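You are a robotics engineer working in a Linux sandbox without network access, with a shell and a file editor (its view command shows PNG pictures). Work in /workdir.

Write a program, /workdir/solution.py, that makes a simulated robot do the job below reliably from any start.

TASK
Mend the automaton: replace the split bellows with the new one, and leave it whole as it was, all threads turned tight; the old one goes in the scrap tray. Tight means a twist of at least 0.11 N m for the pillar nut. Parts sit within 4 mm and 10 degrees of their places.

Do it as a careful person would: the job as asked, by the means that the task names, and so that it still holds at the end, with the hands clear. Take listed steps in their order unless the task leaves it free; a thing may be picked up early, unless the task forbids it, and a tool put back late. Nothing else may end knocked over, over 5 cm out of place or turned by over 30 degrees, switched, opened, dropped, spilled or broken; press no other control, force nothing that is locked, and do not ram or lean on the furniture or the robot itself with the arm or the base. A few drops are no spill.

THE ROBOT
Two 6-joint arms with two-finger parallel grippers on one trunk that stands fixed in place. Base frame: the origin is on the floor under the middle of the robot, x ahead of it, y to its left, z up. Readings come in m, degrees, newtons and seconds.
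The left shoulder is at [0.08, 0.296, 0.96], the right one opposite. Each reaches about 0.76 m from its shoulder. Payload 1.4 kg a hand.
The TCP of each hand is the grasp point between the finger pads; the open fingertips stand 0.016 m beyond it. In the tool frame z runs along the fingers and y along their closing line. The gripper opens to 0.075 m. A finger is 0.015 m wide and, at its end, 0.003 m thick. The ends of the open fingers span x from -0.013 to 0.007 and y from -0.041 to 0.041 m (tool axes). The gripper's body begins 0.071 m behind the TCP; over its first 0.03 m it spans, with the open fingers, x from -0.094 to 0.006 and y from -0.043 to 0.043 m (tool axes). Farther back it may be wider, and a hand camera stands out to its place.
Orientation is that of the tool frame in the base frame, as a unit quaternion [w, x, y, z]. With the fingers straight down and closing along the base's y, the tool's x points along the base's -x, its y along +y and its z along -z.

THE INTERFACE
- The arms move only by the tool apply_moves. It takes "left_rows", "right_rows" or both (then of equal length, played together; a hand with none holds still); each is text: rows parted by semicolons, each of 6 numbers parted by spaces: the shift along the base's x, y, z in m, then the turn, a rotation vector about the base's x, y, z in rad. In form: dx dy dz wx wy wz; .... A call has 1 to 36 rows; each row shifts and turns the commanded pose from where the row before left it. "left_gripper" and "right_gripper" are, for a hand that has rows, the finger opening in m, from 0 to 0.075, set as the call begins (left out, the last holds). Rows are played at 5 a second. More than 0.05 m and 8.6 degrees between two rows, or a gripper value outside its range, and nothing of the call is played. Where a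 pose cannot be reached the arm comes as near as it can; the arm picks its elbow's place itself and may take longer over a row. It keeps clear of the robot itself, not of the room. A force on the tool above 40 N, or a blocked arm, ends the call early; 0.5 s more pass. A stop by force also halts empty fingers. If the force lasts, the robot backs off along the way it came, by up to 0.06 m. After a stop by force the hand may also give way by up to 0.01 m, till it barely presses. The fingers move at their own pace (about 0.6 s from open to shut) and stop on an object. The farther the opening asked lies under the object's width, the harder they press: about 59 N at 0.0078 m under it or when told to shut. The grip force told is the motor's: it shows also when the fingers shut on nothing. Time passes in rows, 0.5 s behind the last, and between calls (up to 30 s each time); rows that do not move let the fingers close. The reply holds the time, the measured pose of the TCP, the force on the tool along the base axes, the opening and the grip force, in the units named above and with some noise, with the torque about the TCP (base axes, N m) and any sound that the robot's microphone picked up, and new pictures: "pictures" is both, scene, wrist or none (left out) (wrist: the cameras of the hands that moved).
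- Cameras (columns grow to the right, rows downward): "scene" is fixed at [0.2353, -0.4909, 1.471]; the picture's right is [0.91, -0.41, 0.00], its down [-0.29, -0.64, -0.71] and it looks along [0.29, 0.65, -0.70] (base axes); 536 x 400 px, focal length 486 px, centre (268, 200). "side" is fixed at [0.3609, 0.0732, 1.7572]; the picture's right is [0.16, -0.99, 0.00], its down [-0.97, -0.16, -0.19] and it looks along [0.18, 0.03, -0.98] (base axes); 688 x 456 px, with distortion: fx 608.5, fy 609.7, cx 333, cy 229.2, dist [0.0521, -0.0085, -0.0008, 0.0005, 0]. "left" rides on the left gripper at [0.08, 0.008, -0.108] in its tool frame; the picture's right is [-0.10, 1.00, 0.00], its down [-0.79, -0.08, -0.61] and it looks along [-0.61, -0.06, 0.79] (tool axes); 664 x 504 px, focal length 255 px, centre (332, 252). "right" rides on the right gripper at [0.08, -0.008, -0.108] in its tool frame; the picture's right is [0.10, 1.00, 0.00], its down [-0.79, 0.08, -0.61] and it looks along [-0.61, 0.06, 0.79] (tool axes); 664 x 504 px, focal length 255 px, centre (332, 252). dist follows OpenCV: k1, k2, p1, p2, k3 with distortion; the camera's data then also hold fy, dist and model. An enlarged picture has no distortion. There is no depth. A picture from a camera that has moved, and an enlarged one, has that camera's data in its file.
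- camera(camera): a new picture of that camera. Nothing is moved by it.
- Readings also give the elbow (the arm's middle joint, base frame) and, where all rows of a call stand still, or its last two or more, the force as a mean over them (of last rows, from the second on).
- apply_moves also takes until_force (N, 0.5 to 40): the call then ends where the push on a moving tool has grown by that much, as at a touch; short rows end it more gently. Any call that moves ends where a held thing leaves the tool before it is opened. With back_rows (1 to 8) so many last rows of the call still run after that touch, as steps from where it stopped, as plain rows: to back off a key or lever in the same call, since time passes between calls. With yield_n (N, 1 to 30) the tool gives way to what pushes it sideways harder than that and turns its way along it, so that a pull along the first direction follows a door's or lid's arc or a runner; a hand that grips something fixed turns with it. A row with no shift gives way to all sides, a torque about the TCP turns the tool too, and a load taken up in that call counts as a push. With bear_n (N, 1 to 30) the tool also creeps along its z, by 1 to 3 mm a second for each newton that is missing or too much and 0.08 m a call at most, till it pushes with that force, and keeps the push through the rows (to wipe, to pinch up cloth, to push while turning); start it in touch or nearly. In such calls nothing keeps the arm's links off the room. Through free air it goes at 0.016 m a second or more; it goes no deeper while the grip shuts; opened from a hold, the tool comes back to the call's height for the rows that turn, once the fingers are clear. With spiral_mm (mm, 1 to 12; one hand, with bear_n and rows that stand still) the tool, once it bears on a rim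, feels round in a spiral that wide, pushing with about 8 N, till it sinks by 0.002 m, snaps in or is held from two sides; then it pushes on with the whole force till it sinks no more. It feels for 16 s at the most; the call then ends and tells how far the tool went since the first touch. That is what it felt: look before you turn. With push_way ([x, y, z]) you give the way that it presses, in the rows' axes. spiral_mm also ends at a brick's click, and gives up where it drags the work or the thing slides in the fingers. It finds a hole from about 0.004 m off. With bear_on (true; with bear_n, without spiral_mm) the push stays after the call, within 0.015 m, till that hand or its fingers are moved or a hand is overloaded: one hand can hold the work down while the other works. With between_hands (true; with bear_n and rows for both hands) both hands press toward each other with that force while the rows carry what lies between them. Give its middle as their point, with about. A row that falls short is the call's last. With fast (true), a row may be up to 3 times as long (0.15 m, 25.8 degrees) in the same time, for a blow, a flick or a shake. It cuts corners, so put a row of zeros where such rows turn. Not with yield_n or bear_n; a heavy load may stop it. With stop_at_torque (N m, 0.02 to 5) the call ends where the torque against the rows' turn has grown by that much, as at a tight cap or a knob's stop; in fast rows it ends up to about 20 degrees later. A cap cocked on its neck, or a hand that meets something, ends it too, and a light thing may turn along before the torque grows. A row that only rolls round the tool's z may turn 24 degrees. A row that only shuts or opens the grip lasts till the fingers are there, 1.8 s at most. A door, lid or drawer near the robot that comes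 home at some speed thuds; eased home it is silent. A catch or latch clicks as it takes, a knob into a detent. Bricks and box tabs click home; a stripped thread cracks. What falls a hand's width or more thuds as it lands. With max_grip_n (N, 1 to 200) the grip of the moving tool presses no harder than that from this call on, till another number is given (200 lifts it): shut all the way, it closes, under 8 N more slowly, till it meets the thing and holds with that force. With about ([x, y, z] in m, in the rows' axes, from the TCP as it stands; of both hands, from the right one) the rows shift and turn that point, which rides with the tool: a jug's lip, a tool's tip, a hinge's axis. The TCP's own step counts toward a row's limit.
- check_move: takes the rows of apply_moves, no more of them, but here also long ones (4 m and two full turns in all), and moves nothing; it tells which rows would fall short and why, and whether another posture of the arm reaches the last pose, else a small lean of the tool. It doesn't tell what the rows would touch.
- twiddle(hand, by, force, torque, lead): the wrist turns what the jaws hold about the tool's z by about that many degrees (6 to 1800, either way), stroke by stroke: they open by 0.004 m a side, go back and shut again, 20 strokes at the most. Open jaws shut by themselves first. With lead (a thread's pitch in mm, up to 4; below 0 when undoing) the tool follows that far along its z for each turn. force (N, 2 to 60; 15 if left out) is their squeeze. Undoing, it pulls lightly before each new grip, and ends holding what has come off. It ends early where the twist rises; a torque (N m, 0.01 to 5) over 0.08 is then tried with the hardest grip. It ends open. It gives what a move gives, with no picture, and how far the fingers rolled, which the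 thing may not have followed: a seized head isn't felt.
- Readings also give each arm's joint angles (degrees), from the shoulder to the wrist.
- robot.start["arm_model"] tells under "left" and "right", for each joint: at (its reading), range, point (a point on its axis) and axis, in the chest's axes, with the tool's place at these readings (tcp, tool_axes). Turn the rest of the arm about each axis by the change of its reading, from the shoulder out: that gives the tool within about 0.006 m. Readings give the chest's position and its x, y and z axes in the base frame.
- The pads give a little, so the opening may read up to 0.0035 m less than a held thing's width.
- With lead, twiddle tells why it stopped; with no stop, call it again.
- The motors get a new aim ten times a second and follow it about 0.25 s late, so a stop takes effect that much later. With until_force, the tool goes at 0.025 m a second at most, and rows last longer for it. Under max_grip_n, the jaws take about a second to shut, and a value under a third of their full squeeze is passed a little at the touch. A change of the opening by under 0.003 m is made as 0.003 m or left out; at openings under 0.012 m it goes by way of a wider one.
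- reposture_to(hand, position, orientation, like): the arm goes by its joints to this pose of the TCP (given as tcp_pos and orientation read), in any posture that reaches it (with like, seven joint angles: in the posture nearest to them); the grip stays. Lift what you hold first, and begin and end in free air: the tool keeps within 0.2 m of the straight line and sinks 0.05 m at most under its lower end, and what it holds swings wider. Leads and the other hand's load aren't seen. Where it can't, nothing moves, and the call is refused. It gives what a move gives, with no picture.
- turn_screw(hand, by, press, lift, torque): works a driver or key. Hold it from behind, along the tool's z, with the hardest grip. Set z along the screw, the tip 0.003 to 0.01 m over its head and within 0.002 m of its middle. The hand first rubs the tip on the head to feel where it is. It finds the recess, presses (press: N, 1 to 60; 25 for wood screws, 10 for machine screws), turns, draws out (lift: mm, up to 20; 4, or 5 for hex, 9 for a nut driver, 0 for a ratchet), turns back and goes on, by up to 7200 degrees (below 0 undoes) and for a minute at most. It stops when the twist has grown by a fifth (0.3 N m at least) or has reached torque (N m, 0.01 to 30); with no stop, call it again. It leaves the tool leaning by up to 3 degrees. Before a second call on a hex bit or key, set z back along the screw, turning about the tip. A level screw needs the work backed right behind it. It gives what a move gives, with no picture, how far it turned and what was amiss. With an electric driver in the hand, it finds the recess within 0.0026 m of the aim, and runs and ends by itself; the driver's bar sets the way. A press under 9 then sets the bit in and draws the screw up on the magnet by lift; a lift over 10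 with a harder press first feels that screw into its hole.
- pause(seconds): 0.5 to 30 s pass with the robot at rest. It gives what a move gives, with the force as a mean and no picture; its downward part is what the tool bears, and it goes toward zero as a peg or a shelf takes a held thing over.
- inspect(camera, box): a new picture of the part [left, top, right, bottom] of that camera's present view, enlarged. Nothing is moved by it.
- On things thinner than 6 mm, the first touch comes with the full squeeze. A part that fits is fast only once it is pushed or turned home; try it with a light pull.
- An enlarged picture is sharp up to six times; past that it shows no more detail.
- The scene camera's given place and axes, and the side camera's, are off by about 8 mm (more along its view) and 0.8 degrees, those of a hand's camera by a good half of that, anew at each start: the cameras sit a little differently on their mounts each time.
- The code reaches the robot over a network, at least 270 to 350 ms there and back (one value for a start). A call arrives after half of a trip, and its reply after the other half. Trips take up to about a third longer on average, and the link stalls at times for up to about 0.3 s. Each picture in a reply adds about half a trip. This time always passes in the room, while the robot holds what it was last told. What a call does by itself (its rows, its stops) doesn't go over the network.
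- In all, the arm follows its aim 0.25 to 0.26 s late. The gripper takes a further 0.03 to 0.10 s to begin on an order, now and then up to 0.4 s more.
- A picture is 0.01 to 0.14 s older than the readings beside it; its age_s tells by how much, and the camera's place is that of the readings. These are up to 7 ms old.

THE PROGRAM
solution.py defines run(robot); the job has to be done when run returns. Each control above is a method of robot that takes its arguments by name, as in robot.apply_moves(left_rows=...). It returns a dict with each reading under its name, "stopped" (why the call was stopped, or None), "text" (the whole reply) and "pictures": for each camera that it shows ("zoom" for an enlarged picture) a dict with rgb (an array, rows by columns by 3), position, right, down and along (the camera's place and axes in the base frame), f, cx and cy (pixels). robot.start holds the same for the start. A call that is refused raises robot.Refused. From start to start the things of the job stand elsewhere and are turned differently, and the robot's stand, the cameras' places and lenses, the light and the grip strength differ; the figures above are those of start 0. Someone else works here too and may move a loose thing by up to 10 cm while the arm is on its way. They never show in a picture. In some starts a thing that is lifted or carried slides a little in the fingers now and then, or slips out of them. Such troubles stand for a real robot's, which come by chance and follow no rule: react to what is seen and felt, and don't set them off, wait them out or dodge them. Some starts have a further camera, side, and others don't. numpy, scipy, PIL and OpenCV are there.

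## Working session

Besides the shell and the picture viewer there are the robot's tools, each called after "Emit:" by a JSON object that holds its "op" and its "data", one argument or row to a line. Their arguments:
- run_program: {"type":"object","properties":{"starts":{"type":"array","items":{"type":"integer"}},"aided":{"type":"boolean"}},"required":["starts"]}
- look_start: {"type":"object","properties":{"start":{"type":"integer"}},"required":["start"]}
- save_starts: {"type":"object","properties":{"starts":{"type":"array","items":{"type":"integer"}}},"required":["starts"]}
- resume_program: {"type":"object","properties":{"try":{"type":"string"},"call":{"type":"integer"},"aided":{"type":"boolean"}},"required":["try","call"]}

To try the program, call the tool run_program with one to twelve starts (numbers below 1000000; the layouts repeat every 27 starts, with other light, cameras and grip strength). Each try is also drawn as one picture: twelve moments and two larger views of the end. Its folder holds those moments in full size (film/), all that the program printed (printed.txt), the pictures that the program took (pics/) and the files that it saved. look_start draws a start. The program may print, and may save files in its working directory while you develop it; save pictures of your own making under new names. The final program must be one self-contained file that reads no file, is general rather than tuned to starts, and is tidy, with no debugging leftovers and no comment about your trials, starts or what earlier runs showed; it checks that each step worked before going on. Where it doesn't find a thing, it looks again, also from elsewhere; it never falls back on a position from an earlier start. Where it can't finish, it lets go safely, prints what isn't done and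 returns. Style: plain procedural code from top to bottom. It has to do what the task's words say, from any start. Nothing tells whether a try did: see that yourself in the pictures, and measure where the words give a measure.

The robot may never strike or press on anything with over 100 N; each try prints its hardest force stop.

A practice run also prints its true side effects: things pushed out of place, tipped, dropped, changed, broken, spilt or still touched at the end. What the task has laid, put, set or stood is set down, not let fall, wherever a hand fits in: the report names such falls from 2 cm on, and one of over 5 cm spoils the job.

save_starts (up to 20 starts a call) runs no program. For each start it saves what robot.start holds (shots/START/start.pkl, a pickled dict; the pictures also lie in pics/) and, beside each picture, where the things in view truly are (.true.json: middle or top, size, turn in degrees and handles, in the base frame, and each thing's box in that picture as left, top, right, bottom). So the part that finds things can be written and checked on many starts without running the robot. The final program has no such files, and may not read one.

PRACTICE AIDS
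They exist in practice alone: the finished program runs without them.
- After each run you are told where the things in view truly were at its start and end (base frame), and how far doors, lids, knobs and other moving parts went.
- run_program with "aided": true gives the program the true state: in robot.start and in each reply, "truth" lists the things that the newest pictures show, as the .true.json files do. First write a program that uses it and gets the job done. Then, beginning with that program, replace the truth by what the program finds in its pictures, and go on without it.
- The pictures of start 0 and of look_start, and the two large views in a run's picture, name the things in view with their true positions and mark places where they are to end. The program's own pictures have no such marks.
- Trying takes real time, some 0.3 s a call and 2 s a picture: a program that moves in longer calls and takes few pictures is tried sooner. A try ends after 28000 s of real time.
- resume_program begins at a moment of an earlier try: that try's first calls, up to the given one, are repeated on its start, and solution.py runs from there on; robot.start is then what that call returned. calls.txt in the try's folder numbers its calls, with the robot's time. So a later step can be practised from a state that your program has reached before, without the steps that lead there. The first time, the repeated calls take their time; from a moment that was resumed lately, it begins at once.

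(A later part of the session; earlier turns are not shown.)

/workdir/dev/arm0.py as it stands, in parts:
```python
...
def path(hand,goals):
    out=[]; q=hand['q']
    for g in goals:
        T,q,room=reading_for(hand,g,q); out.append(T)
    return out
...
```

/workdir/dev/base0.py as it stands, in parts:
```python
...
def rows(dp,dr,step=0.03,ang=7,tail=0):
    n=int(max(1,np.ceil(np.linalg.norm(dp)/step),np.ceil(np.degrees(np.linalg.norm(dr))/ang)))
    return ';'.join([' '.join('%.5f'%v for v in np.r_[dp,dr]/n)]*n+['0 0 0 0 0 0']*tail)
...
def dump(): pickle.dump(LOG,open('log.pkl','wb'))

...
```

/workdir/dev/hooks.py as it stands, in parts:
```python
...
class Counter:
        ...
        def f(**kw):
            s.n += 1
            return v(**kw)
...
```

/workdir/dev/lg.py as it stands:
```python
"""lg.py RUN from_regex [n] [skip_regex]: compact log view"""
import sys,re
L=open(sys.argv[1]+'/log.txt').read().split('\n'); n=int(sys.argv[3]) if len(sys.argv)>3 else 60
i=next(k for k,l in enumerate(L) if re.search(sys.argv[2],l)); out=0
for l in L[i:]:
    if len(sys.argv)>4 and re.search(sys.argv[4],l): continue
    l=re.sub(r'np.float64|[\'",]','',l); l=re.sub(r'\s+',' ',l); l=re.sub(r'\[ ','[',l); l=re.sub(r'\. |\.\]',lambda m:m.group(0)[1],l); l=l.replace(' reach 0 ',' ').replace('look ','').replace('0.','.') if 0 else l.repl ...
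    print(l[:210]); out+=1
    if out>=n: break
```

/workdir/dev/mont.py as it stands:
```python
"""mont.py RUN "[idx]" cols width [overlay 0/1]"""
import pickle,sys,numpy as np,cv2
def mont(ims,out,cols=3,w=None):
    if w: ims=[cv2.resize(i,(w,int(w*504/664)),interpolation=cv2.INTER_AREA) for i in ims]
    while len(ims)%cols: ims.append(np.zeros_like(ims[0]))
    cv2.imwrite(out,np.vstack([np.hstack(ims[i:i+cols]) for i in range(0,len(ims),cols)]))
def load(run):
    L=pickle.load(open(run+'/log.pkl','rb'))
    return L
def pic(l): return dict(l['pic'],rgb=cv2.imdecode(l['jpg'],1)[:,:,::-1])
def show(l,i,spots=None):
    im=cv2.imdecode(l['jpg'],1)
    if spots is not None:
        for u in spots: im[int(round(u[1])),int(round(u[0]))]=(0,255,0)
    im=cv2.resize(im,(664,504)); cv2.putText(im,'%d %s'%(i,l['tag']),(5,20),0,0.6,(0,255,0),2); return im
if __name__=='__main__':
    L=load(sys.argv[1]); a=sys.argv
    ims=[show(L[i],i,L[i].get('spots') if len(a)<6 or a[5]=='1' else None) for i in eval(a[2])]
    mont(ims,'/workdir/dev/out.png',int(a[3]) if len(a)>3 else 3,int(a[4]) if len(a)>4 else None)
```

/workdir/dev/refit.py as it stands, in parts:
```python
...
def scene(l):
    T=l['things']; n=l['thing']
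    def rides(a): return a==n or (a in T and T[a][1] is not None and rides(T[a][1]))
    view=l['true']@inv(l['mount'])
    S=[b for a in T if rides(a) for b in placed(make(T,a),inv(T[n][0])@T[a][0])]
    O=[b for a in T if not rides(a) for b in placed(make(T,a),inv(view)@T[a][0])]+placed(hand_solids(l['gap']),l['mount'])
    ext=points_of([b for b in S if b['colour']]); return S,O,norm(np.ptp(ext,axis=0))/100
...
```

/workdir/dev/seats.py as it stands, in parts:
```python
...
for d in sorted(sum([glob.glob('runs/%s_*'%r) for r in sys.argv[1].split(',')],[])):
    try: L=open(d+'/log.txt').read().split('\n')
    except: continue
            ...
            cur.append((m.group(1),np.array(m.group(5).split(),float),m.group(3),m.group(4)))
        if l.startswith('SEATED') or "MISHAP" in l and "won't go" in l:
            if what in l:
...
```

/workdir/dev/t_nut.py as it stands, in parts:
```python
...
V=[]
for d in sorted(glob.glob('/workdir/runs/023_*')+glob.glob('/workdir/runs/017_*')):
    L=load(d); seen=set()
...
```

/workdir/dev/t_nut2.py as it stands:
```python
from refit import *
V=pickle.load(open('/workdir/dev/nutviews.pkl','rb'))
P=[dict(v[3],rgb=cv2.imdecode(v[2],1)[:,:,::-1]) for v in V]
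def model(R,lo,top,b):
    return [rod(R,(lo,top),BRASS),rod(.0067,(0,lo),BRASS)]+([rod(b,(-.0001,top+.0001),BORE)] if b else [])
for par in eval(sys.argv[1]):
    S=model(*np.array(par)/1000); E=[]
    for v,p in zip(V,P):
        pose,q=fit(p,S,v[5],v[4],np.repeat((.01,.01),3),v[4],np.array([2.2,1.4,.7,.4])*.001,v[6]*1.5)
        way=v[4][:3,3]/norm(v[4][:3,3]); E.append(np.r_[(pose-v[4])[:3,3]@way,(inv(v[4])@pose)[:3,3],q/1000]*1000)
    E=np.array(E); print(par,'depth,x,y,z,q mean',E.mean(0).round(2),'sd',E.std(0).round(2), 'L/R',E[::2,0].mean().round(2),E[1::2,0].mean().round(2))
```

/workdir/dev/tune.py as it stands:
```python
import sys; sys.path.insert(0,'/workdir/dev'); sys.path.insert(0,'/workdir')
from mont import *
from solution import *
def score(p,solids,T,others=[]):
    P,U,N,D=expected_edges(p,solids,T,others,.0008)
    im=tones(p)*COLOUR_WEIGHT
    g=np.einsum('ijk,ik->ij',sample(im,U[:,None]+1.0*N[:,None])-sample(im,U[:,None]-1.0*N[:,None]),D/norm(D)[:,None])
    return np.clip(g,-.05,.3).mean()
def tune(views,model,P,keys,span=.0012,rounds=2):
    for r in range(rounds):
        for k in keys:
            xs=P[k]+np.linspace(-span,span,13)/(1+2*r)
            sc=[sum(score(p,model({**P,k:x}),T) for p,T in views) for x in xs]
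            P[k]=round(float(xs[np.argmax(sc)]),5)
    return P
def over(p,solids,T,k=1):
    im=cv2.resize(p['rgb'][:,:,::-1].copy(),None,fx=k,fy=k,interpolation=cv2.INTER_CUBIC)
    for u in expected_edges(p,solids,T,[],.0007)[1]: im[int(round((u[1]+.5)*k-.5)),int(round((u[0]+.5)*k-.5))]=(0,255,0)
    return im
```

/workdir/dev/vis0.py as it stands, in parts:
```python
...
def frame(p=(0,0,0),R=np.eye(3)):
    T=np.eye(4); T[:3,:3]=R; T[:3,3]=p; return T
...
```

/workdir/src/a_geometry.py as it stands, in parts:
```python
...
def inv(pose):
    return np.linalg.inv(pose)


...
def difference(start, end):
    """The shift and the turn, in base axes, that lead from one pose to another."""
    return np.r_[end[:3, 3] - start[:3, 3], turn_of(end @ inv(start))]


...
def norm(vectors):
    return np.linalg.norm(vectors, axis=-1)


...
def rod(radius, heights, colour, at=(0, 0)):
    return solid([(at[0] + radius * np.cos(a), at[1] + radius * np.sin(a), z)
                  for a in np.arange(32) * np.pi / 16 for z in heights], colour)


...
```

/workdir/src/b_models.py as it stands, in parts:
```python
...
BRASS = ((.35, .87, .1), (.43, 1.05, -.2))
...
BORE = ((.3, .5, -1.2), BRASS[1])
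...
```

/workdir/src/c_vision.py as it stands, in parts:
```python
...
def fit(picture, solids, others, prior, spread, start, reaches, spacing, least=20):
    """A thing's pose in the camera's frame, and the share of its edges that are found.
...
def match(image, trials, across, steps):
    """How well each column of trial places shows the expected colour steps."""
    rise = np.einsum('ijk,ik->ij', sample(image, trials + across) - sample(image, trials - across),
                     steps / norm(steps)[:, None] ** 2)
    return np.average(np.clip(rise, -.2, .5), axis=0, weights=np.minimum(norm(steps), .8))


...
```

View /workdir/dev/out.png

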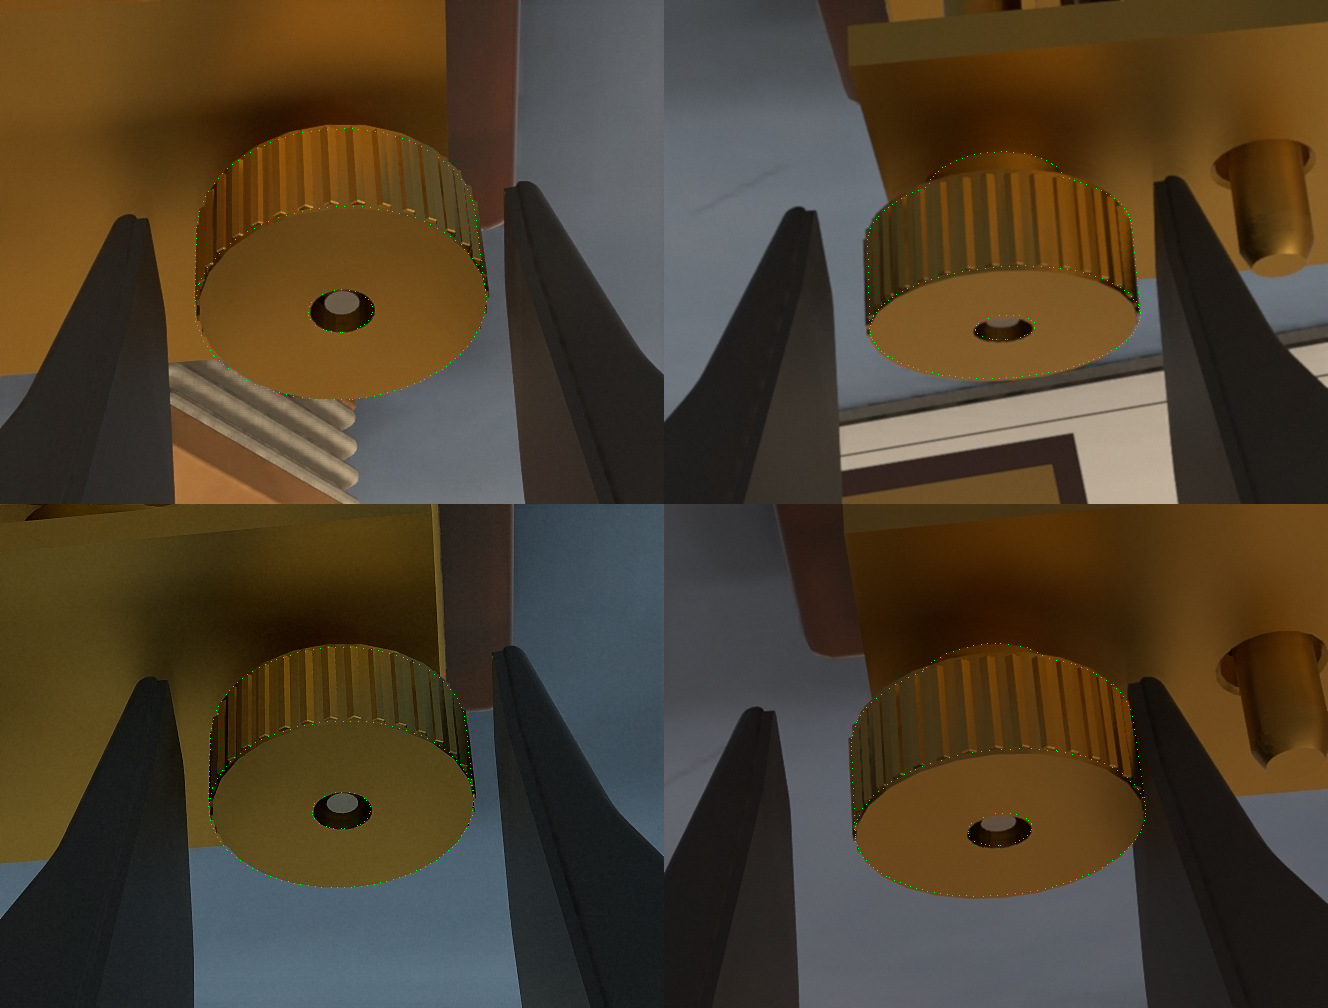

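```bash
cd /workdir/dev && cat > t_nut4.py <<'E'
from refit import *
import glob,re,os
if not os.path.exists('handviews.pkl'):
  V=[]
  for d in sorted(glob.glob('/workdir/runs/023_*')+glob.glob('/workdir/runs/017_*')):
    T=open(d+'/log.txt').read().split('\n'); L=None; st=[]
    for l in T:
        m=re.match(r'  #(\d+) look l \w+ nut q \S+ reach 0.002 ',l)
        if m: idx=int(m.group(1)); st=[]
        m=re.match(r' (sink|stall) .*thing \[(.*?)\]',l)
        if m:
            v=np.array(m.group(2).split(),float)[:3]
            if m.group(1)=='stall': st.append(v[2])
            else: end=v
        if 'nut' in l and (l.startswith('SEATED') or "MISHAP" in l and "won't go" in l):
            L=L or load(d); e=L[idx]; S,O,sp=scene(e)
            view=inv(e['things']['bed'][0])@e['true']@inv(e['mount'])
            V.append((d[-11:],e['jpg'],e['pic'],e['pose'],O,sp,view,np.median(st) if st else np.nan, end-(0,62 if 'left' in l else -62,0) if l[0]=='S' else end*np.nan))
  pickle.dump(V,open('handviews.pkl','wb'))
V=pickle.load(open('handviews.pkl','rb'))
def model(R,lo,top,b):
    return [rod(R,(lo,top),BRASS),rod(.0067,(0,lo),BRASS)]+([rod(b,(-.0001,top+.0001),BORE)] if b else [])
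P=[dict(v[2],rgb=cv2.imdecode(v[1],1)[:,:,::-1]) for v in V]
for par in eval(sys.argv[1]):
    S=model(*np.array(par)/1000); E=[]
    for v,p in zip(V,P):
        pose,q=fit(p,S,v[4],v[3],np.repeat((.004,.03),3),v[3],np.array([2.2,1.4,.7,.4])*.001,v[5])
        d=v[6][:3,:3]@(pose-v[3])[:3,3]*1000; way=v[6][:3,:3]@pose[:3,3]; way=way[:2]/norm(way[:2]); e=v[8]+d
        E.append([v[7]+d[2],e[:2]@way,e[1]*way[0]-e[0]*way[1],e[2],q])
    E=np.array(E); print(par,'stall z, along, across, end z, q',np.nanmean(E,0).round(2),'sd',np.nanstd(E,0).round(2))
print(E.T.round(1))
E
python3 t_nut4.py "[(12.6,5.7,14.9,0),(12.6,5.7,14.9,2.8),(12.8,5.7,15,2.85),(12.73,5.5,15,2.85),(12.75,5.6,15,2.85),(12.73,5.75,15,2.83)]"
```

```text
(12.6, 5.7, 14.9, 0) stall z, along, across, end z, q [78.49 -0.54  0.04 69.21  0.97] sd [0.35 0.52 0.37 0.69 0.02]
(12.6, 5.7, 14.9, 2.8) stall z, along, across, end z, q [79.25 -1.37  0.01 69.82  0.97] sd [0.38 0.85 0.38 0.75 0.02]
(12.8, 5.7, 15, 2.85) stall z, along, across, end z, q [78.07 -0.11  0.01 68.65  0.97] sd [0.46 0.91 0.38 0.85 0.02]
(12.73, 5.5, 15, 2.85) stall z, along, across, end z, q [77.98 -0.22  0.02 68.78  0.98] sd [0.39 0.67 0.38 0.72 0.02]
(12.75, 5.6, 15, 2.85) stall z, along, across, end z, q [78.12 -0.35  0.01 68.86  0.98] sd [0.39 0.69 0.38 0.72 0.02]
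(12.73, 5.75, 15, 2.83) stall z, along, across, end z, q [78.36 -0.41  0.01 68.93  0.97] sd [0.37 0.81 0.38 0.79 0.02]
[[78.3  nan  nan  nan  nan 78.2 78.   nan  nan 77.7 78.2 78.  78.1 78.6  nan 77.9 78.5 78.5 78.8 78.8 79.2 78.4 78.4 78.5 78.3]
 [-0.7  0.5  1.1  0.4 -1.  -1.1 -1.1  0.   0.5 -0.   nan  nan -1.1 -1.2 -0.2  0.9  nan -1.7 -0.2 -1.1 -1.1  nan  nan  nan  nan]
 [-0.   0.1 -0.   0.8 -0.5  0.2 -0.6 -0.2 -0.  -0.1  nan  nan  0.7 -0.1 -0.4  0.4  nan -0.3 -0.2 -0.1  0.5  nan  nan  nan  nan]
 [69.6 70.7 68.9 67.2 68.4 69.2 68.9 68.5 67.6 69.   nan  nan 68.6 69.1 69.9 68.2  nan 69.5 69.1 69.4 69.2  nan  nan  nan  nan]
 [ 1.   1.   0.9  0.9  1.   1.   1.   1.   1.   1.   0.9  1.   1.   1.   1.   1.   1.   1.   1.   1.   1.   1.   1.   1.   1. ]]
```

```bash
cd /workdir/dev && python3 t_nut4.py "[(12.7,5.5,15,0),(12.7,5.5,15,2.95),(12.7,5.5,14.9,2.95),(12.7,5.4,15,2.9),(12.65,5.4,15,3),(12.7,5.3,15,2.85)]" | head -6; python3 t_nut2.py "[(12.7,5.5,15,2.95),(12.7,5.4,15,2.9)]"; cd ..; python3 dev/seats.py 015,017,019,023 plate; python3 dev/seats.py 017,023 bellows
```

```text
(12.7, 5.5, 15, 0) stall z, along, across, end z, q [77.51  0.57  0.03 68.23  0.97] sd [0.42 0.68 0.36 0.75 0.02]
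(12.7, 5.5, 15, 2.95) stall z, along, across, end z, q [77.89  0.01  0.03 68.63  0.96] sd [0.35 0.75 0.37 0.73 0.04]
(12.7, 5.5, 14.9, 2.95) stall z, along, across, end z, q [78.17 -0.21  0.02 68.88  0.96] sd [0.38 0.78 0.38 0.79 0.04]
(12.7, 5.4, 15, 2.9) stall z, along, across, end z, q [77.78  0.04  0.03 68.61  0.98] sd [0.38 0.67 0.38 0.74 0.02]
(12.65, 5.4, 15, 3) stall z, along, across, end z, q [77.83  0.06  0.04 68.62  0.95] sd [0.36 0.7  0.37 0.71 0.04]
(12.7, 5.3, 15, 2.85) stall z, along, across, end z, q [77.64  0.24  0.02 68.47  0.98] sd [0.39 0.69 0.37 0.74 0.02]
(12.7, 5.5, 15, 2.95) depth,x,y,z,q mean [ 0.66  0.55 -0.05 -0.37  0.95] sd [0.33 0.25 0.15 0.24 0.02] L/R 0.83 0.49
(12.7, 5.4, 15, 2.9) depth,x,y,z,q mean [ 0.86  0.72 -0.05 -0.47  0.95] sd [0.34 0.27 0.16 0.24 0.02] L/R 0.89 0.82
015_start0 MISHAP the plate won't n 2 yaw 89 gap 0.0455 stall [ 1.6 -0.8 79.6] x 1.5..1.7 end [ 1.8  2.1 66.9] tilt [-2.6 -2.1]
015_start0 MISHAP the plate won't n 2 yaw 89 gap 0.0455 stall [ 2.3 -1.6 81.9] x 2.1..2.5 end [ 0.8 -4.8 80.7] tilt [0.9 0.7]
015_start0 SEATED plate variant 1 n 1 yaw 90 gap 0.0455 stall [ 0.3  0.6 73.3] x 0.3..0.3 end [ 0.5  1.3 62.3] tilt [-0.7 -0.6]
015_start16 MISHAP the plate won't n 2 yaw 90 gap 0.0456 stall [ 2.2  1.3 80.8] x 2.2..2.3 end [ 0.2  5.1 82. ] tilt [-6.5 -2.7]
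015_start3 SEATED plate variant 0 n 0 yaw -90 gap 0.0454 stall   end [ 0.6  0.3 60.9] tilt [-0.1 -0.2]
015_start7 MISHAP the plate won't n 2 yaw 90 gap 0.0456 stall [ 1.8 -2.2 81.6] x 1.2..2.3 end [ 3.2 -1.3 82. ] tilt [-1.5 -2. ]
015_start7 MISHAP the plate won't n 2 yaw 91 gap 0.0456 stall [-0.4 -2.  73.8] x -1.1..0.4 end [ 0.8 -1.7 74.5] tilt [-5.9 -2.4]
015_start7 SEATED plate variant 1 n 1 yaw 90 gap 0.0456 stall [ 0.1  0.  76.4] x 0.1..0.1 end [-0.2  0.4 63.3] tilt [-1.6 -0.2]
015_start9 SEATED plate variant 0 n 4 yaw 89 gap 0.0454 stall [ 0.2  0.5 76.4] x -0.0..0.5 end [ 0.7  0.4 63.1] tilt [-0.1 -0. ]
017_start12 SEATED plate tries 1   n 1 yaw 89 gap 0.0452 stall [ 0.  -1.4 63.6] x -0.0..-0.0 end [ 0.2 -0.1 62.9] tilt [ 0.1 -0. ]
017_start14 SEATED plate tries 2   n 2 yaw 90 gap 0.0455 stall [ 0.2  0.1 78. ] x 0.2..0.2 end [ 0.2  0.2 61.2] tilt [-0.1 -0.3]
017_start2 SEATED plate tries 1   n 1 yaw -90 gap 0.0452 stall [ 0.6 -0.7 79.6] x 0.6..0.6 end [-0.5 -0.4 61.4] tilt [-0.1  0.2]
017_start7 SEATED plate tries 0   n 0 yaw 91 gap 0.0456 stall   end [-0.2 -0.7 62.1] tilt [ 0.  -0.3]
017_start9 SEATED plate tries 4   n 4 yaw 90 gap 0.0454 stall [-1.1 -0.3 79.2] x -2.8..1.9 end [ 0.7 -0.2 60.4] tilt [-0.1 -0. ]
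023_start55 SEATED plate tries 1   n 1 yaw -90 gap 0.0452 stall [-0.3 -0.5 69. ] x -0.3..-0.3 end [ 0.7  0.1 62.6] tilt [-0.  -0.1]
023_start60 MISHAP the plate won't n 14 yaw -90 gap 0.0454 stall [-0.5 -0.1 80.5] x -2.0..5.5 end [-0.7 -0.3 80.2] tilt [0.2 0.1]
023_start60 SEATED plate tries 4   n 4 yaw -90 gap 0.0454 stall [ 2.7  0.8 80.3] x 1.6..3.7 end [ 0.3  0.2 61.9] tilt [ 0.1 -0.1]
023_start62 SEATED plate tries 0   n 0 yaw -90 gap 0.0453 stall   end [ 0.4  0.1 61.4] tilt [ 0.  -0.2]
023_start64 SEATED plate tries 0   n 0 yaw -91 gap 0.0454 stall   end [ 0.2  0.2 61.3] tilt [ 0.1 -0.1]
023_start69 SEATED plate tries 0   n 0 yaw -90 gap 0.0453 stall   end [ 0.8  0.1 61.6] tilt [0.1 0.2]
017_start12 SEATED new bellows tri n 0 yaw -1 gap 0.0055 stall   end [ 0.8 -0.4 23.9] tilt [-0.1  0. ]
017_start14 SEATED new bellows tri n 3 yaw -60 gap 0.0057 stall [ 0.1  0.2 29. ] x -0.1..0.4 end [-0.2 -0.4 24. ] tilt [-0.1  0.3]
017_start2 SEATED new bellows tri n 0 yaw -60 gap 0.0056 stall   end [-0.   0.4 24.1] tilt [0.1 0.2]
017_start7 SEATED new bellows tri n 0 yaw -15 gap 0.0055 stall   end [ 0.5  0.1 23.7] tilt [-0.  -0.2]
017_start9 SEATED new bellows tri n 0 yaw -14 gap 0.0056 stall   end [ 1.2 -0.1 23.7] tilt [-0.3  0. ]
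023_start55 SEATED new bellows tri n 2 yaw -46 gap 0.0056 stall [ 0.6  0.2 29.6] x 0.5..0.6 end [ 0.3 -0.4 24.7] tilt [-0.1 -0.1]
023_start58 SEATED new bellows tri n 1 yaw 0 gap 0.0054 stall [ 0.7  0.4 28.9] x 0.7..0.7 end [ 0.5  0.  24. ] tilt [0.5 0.1]
023_start60 SEATED new bellows tri n 0 yaw -30 gap 0.0058 stall   end [ 1.  -0.1 23.3] tilt [ 0.2 -0.1]
023_start62 SEATED new bellows tri n 0 yaw -76 gap 0.0056 stall   end [ 0.4 -0.1 23.8] tilt [-0.1  0.1]
023_start64 SEATED new bellows tri n 0 yaw 0 gap 0.0054 stall   end [ 0.5  0.3 23.7] tilt [0.1 0.1]
023_start66 SEATED new bellows tri n 2 yaw -30 gap 0.0057 stall [ 1.1 -1.7 29.6] x 1.0..1.3 end [-0.3 -0.1 24.5] tilt [-0.1 -0.1]
023_start67 SEATED new bellows tri n 0 yaw -31 gap 0.0055 stall   end [ 1.  -1.  24.4] tilt [-0.3 -0.1]
023_start69 SEATED new bellows tri n 0 yaw -76 gap 0.0055 stall   end [ 0.4 -0.8 24. ] tilt [-0.1 -0.2]
023_start71 SEATED new bellows tri n 8 yaw -60 gap 0.0055 stall [ 0.1 -1.  31.4] x -0.7..0.6 end [-0.4  0.2 24.7] tilt [0. 0.]
023_start73 SEATED new bellows tri n 0 yaw -90 gap 0.0054 stall   end [ 0.4 -0.2 23.3] tilt [-0.1  0. ]
```

```bash
cd /workdir && python3 dev/lg.py runs/023_start60 "CHECKPOINT 5" 140 "TR |^ +(lift|shift)" | sed 's/ pinch \[[^]]*\] yaw -90//; s/ gap 0.04..//; s/ reach [0-9.]*//' | cut -c1-140 | awk 'NR<100'
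```

```text
CHECKPOINT 5 call 533 wall 1698
===== put_in plate 1005.3
HOLD plate yaw -89 tilt 0 ease 1
HOLD plate yaw -89 tilt 0 ease 1
 go height 0.095
 #176 l bed q 0.96 [1.5 0.7 -1.8 -0.2 -0.5 0.1]
 #177 l plate q 0.99 [-0.6 0.1 -0 0.9 0.3 -0.3]
 #178 l plate q 0.99 [-1.8 0.4 -0.8 0.2 0 -0 ]
 #179 l plate q 0.99 [1 -1 1.2 -0 -0.5 0.1]
 round t 1025.8 lag [-0.2 -0.2 -1.3] F [-1.0 1.1 0.6] Tz 0.0 gap 0.0617 thing [-123.2 -12.1 1.5 -0 -0 0.3] 
 sink t 1026.8 lag [-0 -0.3 -2.3] F [-0.4 0.1 0.4] Tz 0.0 gap 0.0617 
 sink t 1027.8 lag [1.2 -1.2 -1.6] F [-0.6 -0.6 0.6] Tz 0.0 gap 0.0617 
 sink t 1028.8 lag [0.8 -1.6 -1.8] F [-3.4 2.4 3.2] Tz 0.05 gap 0.0617 
 sink t 1029.8 lag [1 -1.8 -3.7] F [-1.8 1.6 2.0] Tz 0.05 gap 0.0616 
 sink t 1030.8 lag [1.4 -1.6 -5.5] F [-0.3 1.4 3.4] Tz -0.08 gap 0.0616 
 sink t 1031.8 lag [1.6 -1.8 -7.4] F [-2.4 1.5 5.9] Tz -0.09 gap 0.0616 
 closed t 1033.5 lag [-0.4 -1.2 -7.6] F [0.1 -1.0 5.0] Tz -0.02 thing [-123.2 -12.1 1.5 -0 -0 0.3] 
 #180 l plate q 0.98 [0.1 1.5 -1.5 0.2 -0.2 0.3]
 go height 0.065
 #181 l bed q 0.98 [-6.7 -0.9 -0.1 -0.1 -3.1 -0.1]
 #182 l plate q 0.94 [0.1 0.4 -0.1 -0.3 -1 0.4]
 #183 l bed q 0.94 [6.7 0.5 0.3 -0.2 2 0 ]
 #184 l plate q 0.97 [-0 0.2 -0.3 -0.2 -0.4 -0.3]
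 #185 l bed q 1.00 [-2.5 -0 -0.2 0 -1.2 0 ]
 aim t 1053.2 lag [2.5 -1 7.8] F [5.7 -4.5 -1.7] Tz 0.04 thing [0.3 1.9 81.3 0.1 0.1 0.1] 
 #186 l bed q 1.00 [-0.5 0.6 0.6 -0.2 -1.4 0 ]
 aim t 1054.9 lag [3.3 -1.8 9.7] F [-0.4 0.5 -2.7] Tz 0.01 thing [-0.7 2 81.4 0.2 -0.1 0.1] 
 #187 l bed q 1.00 [0 0.6 -0 -0 -0.9 0.1]
 aim t 1056.5 lag [3 -1.8 8.6] F [-1.0 1.9 -3.1] Tz 0.0 thing [0.3 1.1 83.6 0.1 -0.4 0 ] 
 #188 l bed q 0.98 [2.7 -0.5 -0.1 -0.2 1.1 -0 ]
 aim t 1058.2 lag [1.9 -0.9 6.6] F [-3.0 0.8 -2.5] Tz -0.01 thing [3.4 -1.2 84.5 -0.5 0.3 0.1] 
 #189 l bed q 1.00 [-3.8 0.9 -0 -0 -1.7 0.1]
 aim t 1059.9 lag [2.3 -1.1 7.6] F [6.9 -2.8 -2.5] Tz -0.04 thing [-2.2 0.7 81.4 0 -0.2 0.1] 
 #190 l bed q 1.00 [2.9 -0.1 -0 -0.1 0.9 0 ]
 aim t 1061.6 lag [2.4 -0.9 6.2] F [-2.1 0.9 -3.1] Tz -0.01 thing [1.6 -0.3 82.5 -0.1 0.1 0.2] 
 sink t 1063.3 lag [1.2 -0.1 4.8] F [-0.2 -0.6 -1.7] Tz -0.03 thing [2.1 -1 81.9 -0.2 -0 0.1] 
 sink t 1064.3 lag [0.1 -1.6 3.6] F [9.5 -6.6 -0.9] Tz 0.04 thing [2.4 1 81.1 -0.1 -0.2 -0 ] 
 sink t 1065.3 lag [0.3 -0.6 2.4] F [1.5 -1.4 -0.3] Tz -0.04 thing [1.1 -0.4 80.3 0.1 -0.2 -0.2] 
 sink t 1066.3 lag [-0.1 -0.6 0.6] F [3.5 -1.4 1.3] Tz -0.05 thing [1.1 -0.2 80.1 0 -0.4 -0.3] 
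 sink t 1067.3 lag [-0 -0.8 -1 ] F [-7.7 4.5 -0.4] Tz -0.03 thing [0.6 0.1 79.7 0.2 -0.3 -0.2] 
 #191 l bed q 1.00 [-1.4 0.3 0.9 -0.1 -1.1 0.1]
 stall t 1067.3 lag [-0 -0.8 -1 ] F [-7.7 4.5 -0.4] Tz -0.03 thing [-0.4 0.3 80.5 0.2 -0.6 -0.2] 
 sink t 1070.2 lag [-0.3 -1.2 -1.3] F [-1.6 1.0 1.2] Tz 0.01 thing [0.4 0.1 80.7 -0 -0.3 0 ] 
 #192 l bed q 1.00 [-1.5 -0.4 -0.4 0.4 -0.8 -0.1]
 stall t 1070.2 lag [-0.3 -1.2 -1.3] F [-1.6 1.0 1.2] Tz 0.01 thing [-0.7 -0.2 80.4 0.1 -0.4 -0 ] 
 sink t 1072.8 lag [0.2 -2.5 -1.2] F [-4.8 3.6 -1.4] Tz -0.05 thing [-0.2 1.2 80.2 0.3 0 -0 ] 
 #193 l bed q 1.00 [-0.7 -1.3 0.1 0.1 -0.5 -0.2]
 stall t 1072.8 lag [0.2 -2.5 -1.2] F [-4.8 3.6 -1.4] Tz -0.05 thing [-0.6 0.1 80.3 0.4 -0 -0.1] 
 sink t 1075.6 lag [1.1 -2.1 -1.4] F [3.5 -2.3 1.2] Tz -0.05 thing [-0.5 -0.5 80.5 0.2 -0 -0.1] 
 #194 l bed q 0.99 [0.5 0.4 -0.4 0.2 0.2 -0.1]
 stall t 1075.6 lag [1.1 -2.1 -1.4] F [3.5 -2.3 1.2] Tz -0.05 thing [-0.1 -0.1 80.2 0.2 0.2 -0.1] 
 sink t 1078.3 lag [1.4 -1.9 -1.2] F [-0.4 -0.6 0.4] Tz -0.05 thing [-0 0.2 80 0.4 0.2 -0.1] 
 #195 l bed q 1.00 [-1.9 -0.3 0.4 0 -1.1 -0.1]
 stall t 1078.3 lag [1.4 -1.9 -1.2] F [-0.4 -0.6 0.4] Tz -0.05 thing [-1.4 -0.1 80.3 0.4 -0.1 -0.2] 
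 sink t 1081.0 lag [2.9 -1.7 -1.1] F [-2.5 0.9 0.0] Tz 0.0 thing [-1.5 -0.2 80.1 -0.1 0.2 -0 ] 
 #196 l bed q 1.00 [-0.4 0.2 0.5 -0 -1 -0.2]
 stall t 1081.0 lag [2.9 -1.7 -1.1] F [-2.5 0.9 0.0] Tz 0.0 thing [-1.5 -0 80.5 -0.1 0 -0.1] 
 sink t 1083.7 lag [4.7 -2.5 -1.4] F [1.3 -2.7 1.4] Tz -0.07 thing [-0.8 0.2 80.7 -0.1 0.5 0.1] 
 #197 l bed q 0.99 [-1.7 -0.2 0 -0.1 -1 -0.2]
 stall t 1083.7 lag [4.7 -2.5 -1.4] F [1.3 -2.7 1.4] Tz -0.07 thing [-2 0.1 80.7 -0.1 0.3 0.1] 
 sink t 1086.3 lag [5.6 -2.3 -1.5] F [-4.1 2.1 -1.1] Tz 0.01 thing [-0.9 0.5 80.9 -0 0.3 0.1] 
 #198 l bed q 0.99 [3 0.1 -0.4 -0.1 1.4 -0 ]
 stall t 1086.3 lag [5.6 -2.3 -1.5] F [-4.1 2.1 -1.1] Tz 0.01 thing [1.6 0.5 80.5 -0.1 0.9 0.2] 
 #199 l bed q 1.00 [-1.2 0.7 -0.2 -0 -0.8 0.2]
 stall t 1088.0 lag [3.4 -3.3 0.2] F [2.6 -3.2 1.1] Tz 0.03 thing [0.4 0.7 80.8 -0.4 -0.6 0.5] 
 sink t 1090.8 lag [2.7 -2.2 0.7] F [0.9 -0.6 -0.2] Tz 0.03 thing [2 -0.6 80.3 -0.2 -0.3 0 ] 
 sink t 1091.8 lag [2.2 -2 -1.1] F [0.8 -0.6 2.0] Tz 0.04 thing [1.9 -0.7 80.1 -0.3 -0.3 0 ] 
 #200 l bed q 0.93 [4.7 0.3 0 -0.1 2.5 0.1]
 stall t 1091.8 lag [2.2 -2 -1.1] F [0.8 -0.6 2.0] Tz 0.04 thing [5.5 -0.4 80.1 -0.3 0.6 0.1] 
 sink t 1094.6 lag [-3 -1.4 -0.7] F [0.7 -1.0 1.4] Tz -0.01 thing [2.5 0 79.8 -0.2 -0.4 -0.2] 
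 #201 l bed q 1.00 [-1.4 0.2 0.7 -0 -1 0.1]
 stall t 1094.6 lag [-3 -1.4 -0.7] F [0.7 -1.0 1.4] Tz -0.01 thing [1.5 0.2 80.4 -0.3 -0.8 -0.1] 
 sink t 1097.3 lag [-2.2 -2.5 -1.3] F [-1.9 2.5 -0.1] Tz -0.03 thing [0.2 -0.4 80.9 -0 -0.3 0.2] 
 #202 l bed q 1.00 [-1.4 0.2 -0.2 -0.1 -1.3 0.2]
 stall t 1097.3 lag [-2.2 -2.5 -1.3] F [-1.9 2.5 -0.1] Tz -0.03 thing [-0.7 -0.2 80.7 -0 -0.7 0.2] 
 sink t 1100.0 lag [-1.5 -0.8 -1.5] F [0.6 -1.0 1.2] Tz -0.04 thing [0.2 -0.5 80.8 -0 0.1 -0 ] 
 #203 l bed q 1.00 [-0.1 -0.3 -0.2 0.1 -0 0.1]
 stall t 1100.0 lag [-1.5 -0.8 -1.5] F [0.6 -1.0 1.2] Tz -0.04 thing [0.2 -0.7 80.7 0 0.2 -0 ] 
 sink t 1102.8 lag [-3.5 -1.5 -1.9] F [9.6 -5.8 -0.3] Tz -0.05 thing [0.2 0.3 81.1 0 -0.2 0.1] 
 #204 l bed q 1.00 [-1.3 -0.5 -0.6 0.1 -0.8 -0 ]
 stall t 1102.8 lag [-3.5 -1.5 -1.9] F [9.6 -5.8 -0.3] Tz -0.05 thing [-0.8 -0.2 80.6 0.1 -0.4 0 ] 
 sink t 1105.4 lag [-0.1 -1.4 -1.6] F [1.0 -0.7 0.3] Tz -0.01 thing [-0.7 -0.3 80.2 0.2 0.1 0 ] 
MISHAP the plate wont go into its place
===== put_in plate 1107.5
 #205 l bed q 0.98 [-7.4 -1.3 -0.8 0.2 -2.7 -0.2]
SPOT [-123.03 -9.81 -0 -0 -0 -0.14]
 go height 0.035
 #206 l bed q 0.97 [4.6 0.6 -0.2 -0.3 0.5 -0 ]
 #207 l plate q 0.99 [-0.2 -0.1 -0.4 0.2 0 -0.1]
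 sink t 1119.7 lag [1.1 -0.8 2.6] F [0.8 1.0 -1.7] Tz 0.0 thing [-122 -11.1 20 -0.6 -0.3 -0.3] 
 sink t 1120.7 lag [2 -1.6 3.7] F [-0.8 0.0 -1.0] Tz 0.02 thing [-123.3 -9.6 16.9 0.1 -0.1 0.2] 
 sink t 1121.7 lag [1.9 -1.8 3.7] F [-2.8 3.9 -1.3] Tz 0.02 thing [-123.1 -9.5 14.9 0.1 -0 -0.2] 
 sink t 1122.7 lag [1.6 -1.5 2.4] F [-0.2 -0.1 -1.7] Tz 0.02 thing [-122.8 -9.9 14.3 0.1 -0.1 -0.1] 
 sink t 1123.7 lag [1.7 -1.3 2.8] F [-0.7 0.3 -0.5] Tz 0.0 thing [-122.9 -10 11.8 0.2 -0 -0.2] 
 sink t 1124.7 lag [0.9 -0.5 2.1] F [-1.0 0.1 -1.9] Tz 0.0 thing [-122.2 -10.7 10.6 0.1 -0.2 -0.2] 
 sink t 1125.7 lag [0.9 -0.6 2.2] F [1.4 -0.7 -2.1] Tz 0.0 thing [-122.6 -10.3 8.5 0.1 -0.2 -0.2] 
 sink t 1126.7 lag [0.4 -0.8 1.5] F [-0.4 0.7 -1.7] Tz 0.03 thing [-122.2 -9.9 7.2 0.1 -0.2 0 ] 
 sink t 1127.7 lag [0.8 -1.2 2.3] F [-0.1 0.3 -1.0] Tz 0.02 thing [-122.9 -9.5 4.5 0.1 -0.2 -0.2] 
 sink t 1128.7 lag [0.9 -0.6 1.7] F [-0.2 -0.4 -0.8] Tz 0.05 thing [-123.1 -10.3 3 -0.4 -0 -0.1] 
```

```bash
cd /workdir && python3 dev/mont.py runs/023_start60 "[181,186,188,200]" 2 664 1
```

```text
(no output)
```

View /workdir/dev/out.png

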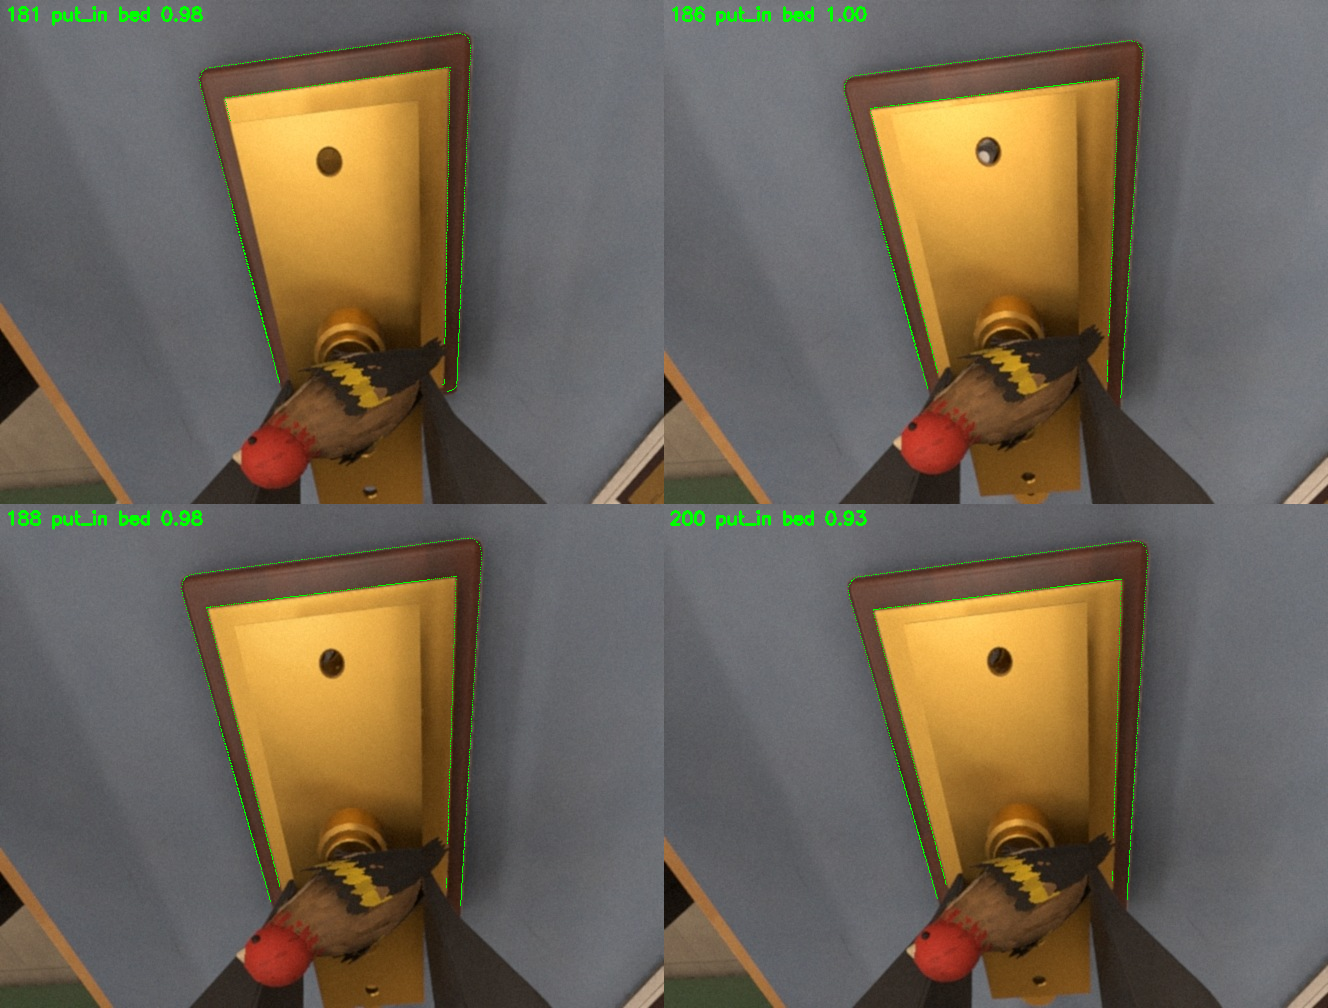

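```bash
cd /workdir/dev && cat > t_roll.py <<'E'
from refit import *
import glob,re,os
V=[]
for d in sorted(glob.glob('/workdir/runs/023_*')+glob.glob('/workdir/runs/017_*')):
    if 'SEATED plate' not in open(d+'/log.txt').read(): continue
    L=load(d); rows=[]; 
    for i,l in enumerate(L):
        if l.get('thing')=='bed' and l['quality']>.72 and l['tag'].startswith('put_in'):
            B=l['things']['bed'][0]; P=inv(B)@l['things']['plate'][0]
            if norm(P[:2,3])<.02 and l['true'][2,3]<.9:
                err=difference(l['read'],B@inv(l['pose'])@l['mount'])
                rows.append('%s%.1f/%.1f'%('' if l['things']['plate'][1]=='left' else '*',*np.degrees(err[3:5])))
                S,O,sp=scene(l); V.append((d[-11:],i,l['jpg'],l['pic'],l['prior'],l['pose'],S,O,sp,B,l['read'],l['mount'],l['things']['plate'][1]))
    print(d[-11:],' '.join(rows))
pickle.dump(V,open('rollviews.pkl','wb'))
E
python3 t_roll.py
```

```text
017_start12 -3.5/-4.7 -3.6/-5.2 -3.4/-5.0 -3.2/-4.7 *-3.9/-4.8
017_start14 -1.0/-1.6 -0.7/-1.5 -0.8/-1.5 -0.8/-1.3 -0.8/-1.3 *-2.0/-1.2
/017_start2 1.2/-3.8 0.9/-3.6 1.1/-3.4 0.9/-3.4 1.0/-3.4 *1.2/-3.6
/017_start7 0.9/-1.1 0.9/-1.5 0.9/-1.6 0.9/-1.5 0.8/-1.4 0.8/-1.5 0.9/-1.4 0.6/-1.4 *-0.4/-1.4
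/017_start9 0.7/-0.1 1.0/1.0 1.0/1.1 1.1/1.0 1.1/1.0 0.9/1.1 1.0/1.2 1.1/1.2 *-0.2/1.2
023_start55 1.2/-3.1 1.2/0.4 1.0/-0.1 1.2/-0.4 1.3/-0.6 1.5/-0.5 *1.7/-0.5
023_start60 -1.0/-6.2 -1.0/-2.0 -0.9/-4.3 -1.1/-4.9 -0.9/-4.9 -1.1/-3.0 -1.0/-5.3 -1.1/-3.3 -1.1/-4.9 -0.6/-4.9 -0.7/-4.7 -0.6/-4.1 -0.7/-5.3 -0.8/-5.4 -0.8/-5.7 -0.9/-3.5 -0.9/-5.0 -0.9/-1.9 -0.9/-4.4 -1.0/-5.1 -0.8/-4.3 -0.8/-5.0 -0.6/-7.1 -0.8/-7.0 -0.9/-2.1 -0.9/-2.1 -1.0/-4.8 -1.0/-4.0 -0.9/-4.6 -1.0/-5.2 -1.0/-5.6 -0.8/-3.7 -0.8/-2.5 -1.0/-2.3 -0.9/-2.6 *-0.9/-2.7
023_start62 4.0/0.9 3.8/1.2 3.7/1.3 *3.9/1.5
023_start64 -1.1/-1.8 -1.4/-1.7 -1.3/-1.6 -1.5/-1.8 -1.4/-1.6 -1.0/-1.7 *-1.0/-1.3
023_start69 2.0/0.4 1.8/0.8 1.8/0.9 *2.0/0.9
```

```bash
cd /workdir/dev && cat > t_roll2.py <<'E'
from refit import *
V=pickle.load(open('rollviews.pkl','rb'))
for run,true in (('023_start60',-2.7),('023_start55',-.5)):
  for roll in (.1,.008,.004,.002):
    out=[]
    for v in [v for v in V if v[0]==run][:22]:
        _,i,jpg,pc,prior,pose,S,O,sp,B,read,mount,par=v; p=dict(pc,rgb=cv2.imdecode(jpg,1)[:,:,::-1])
        err=difference(read,B@inv(pose)@mount); a=np.radians(true)-err[4]
        prior=pose@frame((0,0,.022),(0,-a,0))@frame((0.001,0,-.022))
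        st=np.array([2.2,1.4,.7,.4])*sp
        T,q=fit(p,S,O,prior,np.array([.02,.02,.02,.1,roll,.1]),prior,st,sp)
        out.append('%.1f(%d)'%(np.degrees(difference(read,B@inv(T)@mount)[4])-true,q*100))
    print(run,roll,*out)
E
python3 t_roll2.py
```

```text
023_start60 0.1 -4.6(97) 1.5(93) 1.5(93) 1.0(95) 1.5(92) 1.3(93) 1.5(92) 1.5(93) 1.4(93) 1.5(92) 1.6(92) 1.3(93) -4.4(87) 1.5(93) 1.7(93) 1.4(94) 1.8(92) 1.5(94) 1.7(91) 1.9(88) 1.4(92) 1.5(93)
023_start60 0.008 0.1(95) 0.4(94) 0.3(93) 0.2(96) 0.3(94) 0.3(93) 0.4(92) 0.3(94) 0.3(91) 0.3(92) 0.3(91) 0.3(93) 0.3(89) 0.4(93) 0.4(93) 0.3(94) 0.3(92) 0.4(95) 0.4(93) 0.3(90) 0.3(93) 0.4(93)
023_start60 0.004 0.0(95) 0.1(94) 0.1(93) 0.1(96) 0.1(94) 0.1(93) 0.1(92) 0.1(94) 0.1(92) 0.1(93) 0.1(92) 0.1(93) 0.1(90) 0.1(93) 0.1(93) 0.1(94) 0.1(92) 0.1(95) 0.1(92) 0.1(90) 0.1(93) 0.1(93)
023_start60 0.002 0.0(95) 0.0(94) 0.0(94) 0.0(96) 0.0(94) 0.0(93) 0.0(93) 0.0(94) 0.0(91) 0.0(93) 0.0(92) 0.0(93) 0.0(90) 0.0(93) 0.0(94) 0.0(94) 0.0(93) 0.0(95) 0.0(92) 0.0(90) 0.0(93) 0.0(93)
023_start55 0.1 -4.7(97) 1.7(92) 1.7(92) 1.6(88) 1.8(88) 0.3(95) -0.1(94)
023_start55 0.008 -0.1(90) 0.6(93) 0.5(94) 0.4(94) 0.3(95) 0.1(96) -0.1(94)
023_start55 0.004 -0.0(90) 0.2(93) 0.1(94) 0.1(94) 0.1(95) 0.1(96) -0.0(94)
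023_start55 0.002 -0.0(90) 0.1(93) 0.0(94) 0.0(94) 0.0(95) 0.0(96) -0.0(94)
```

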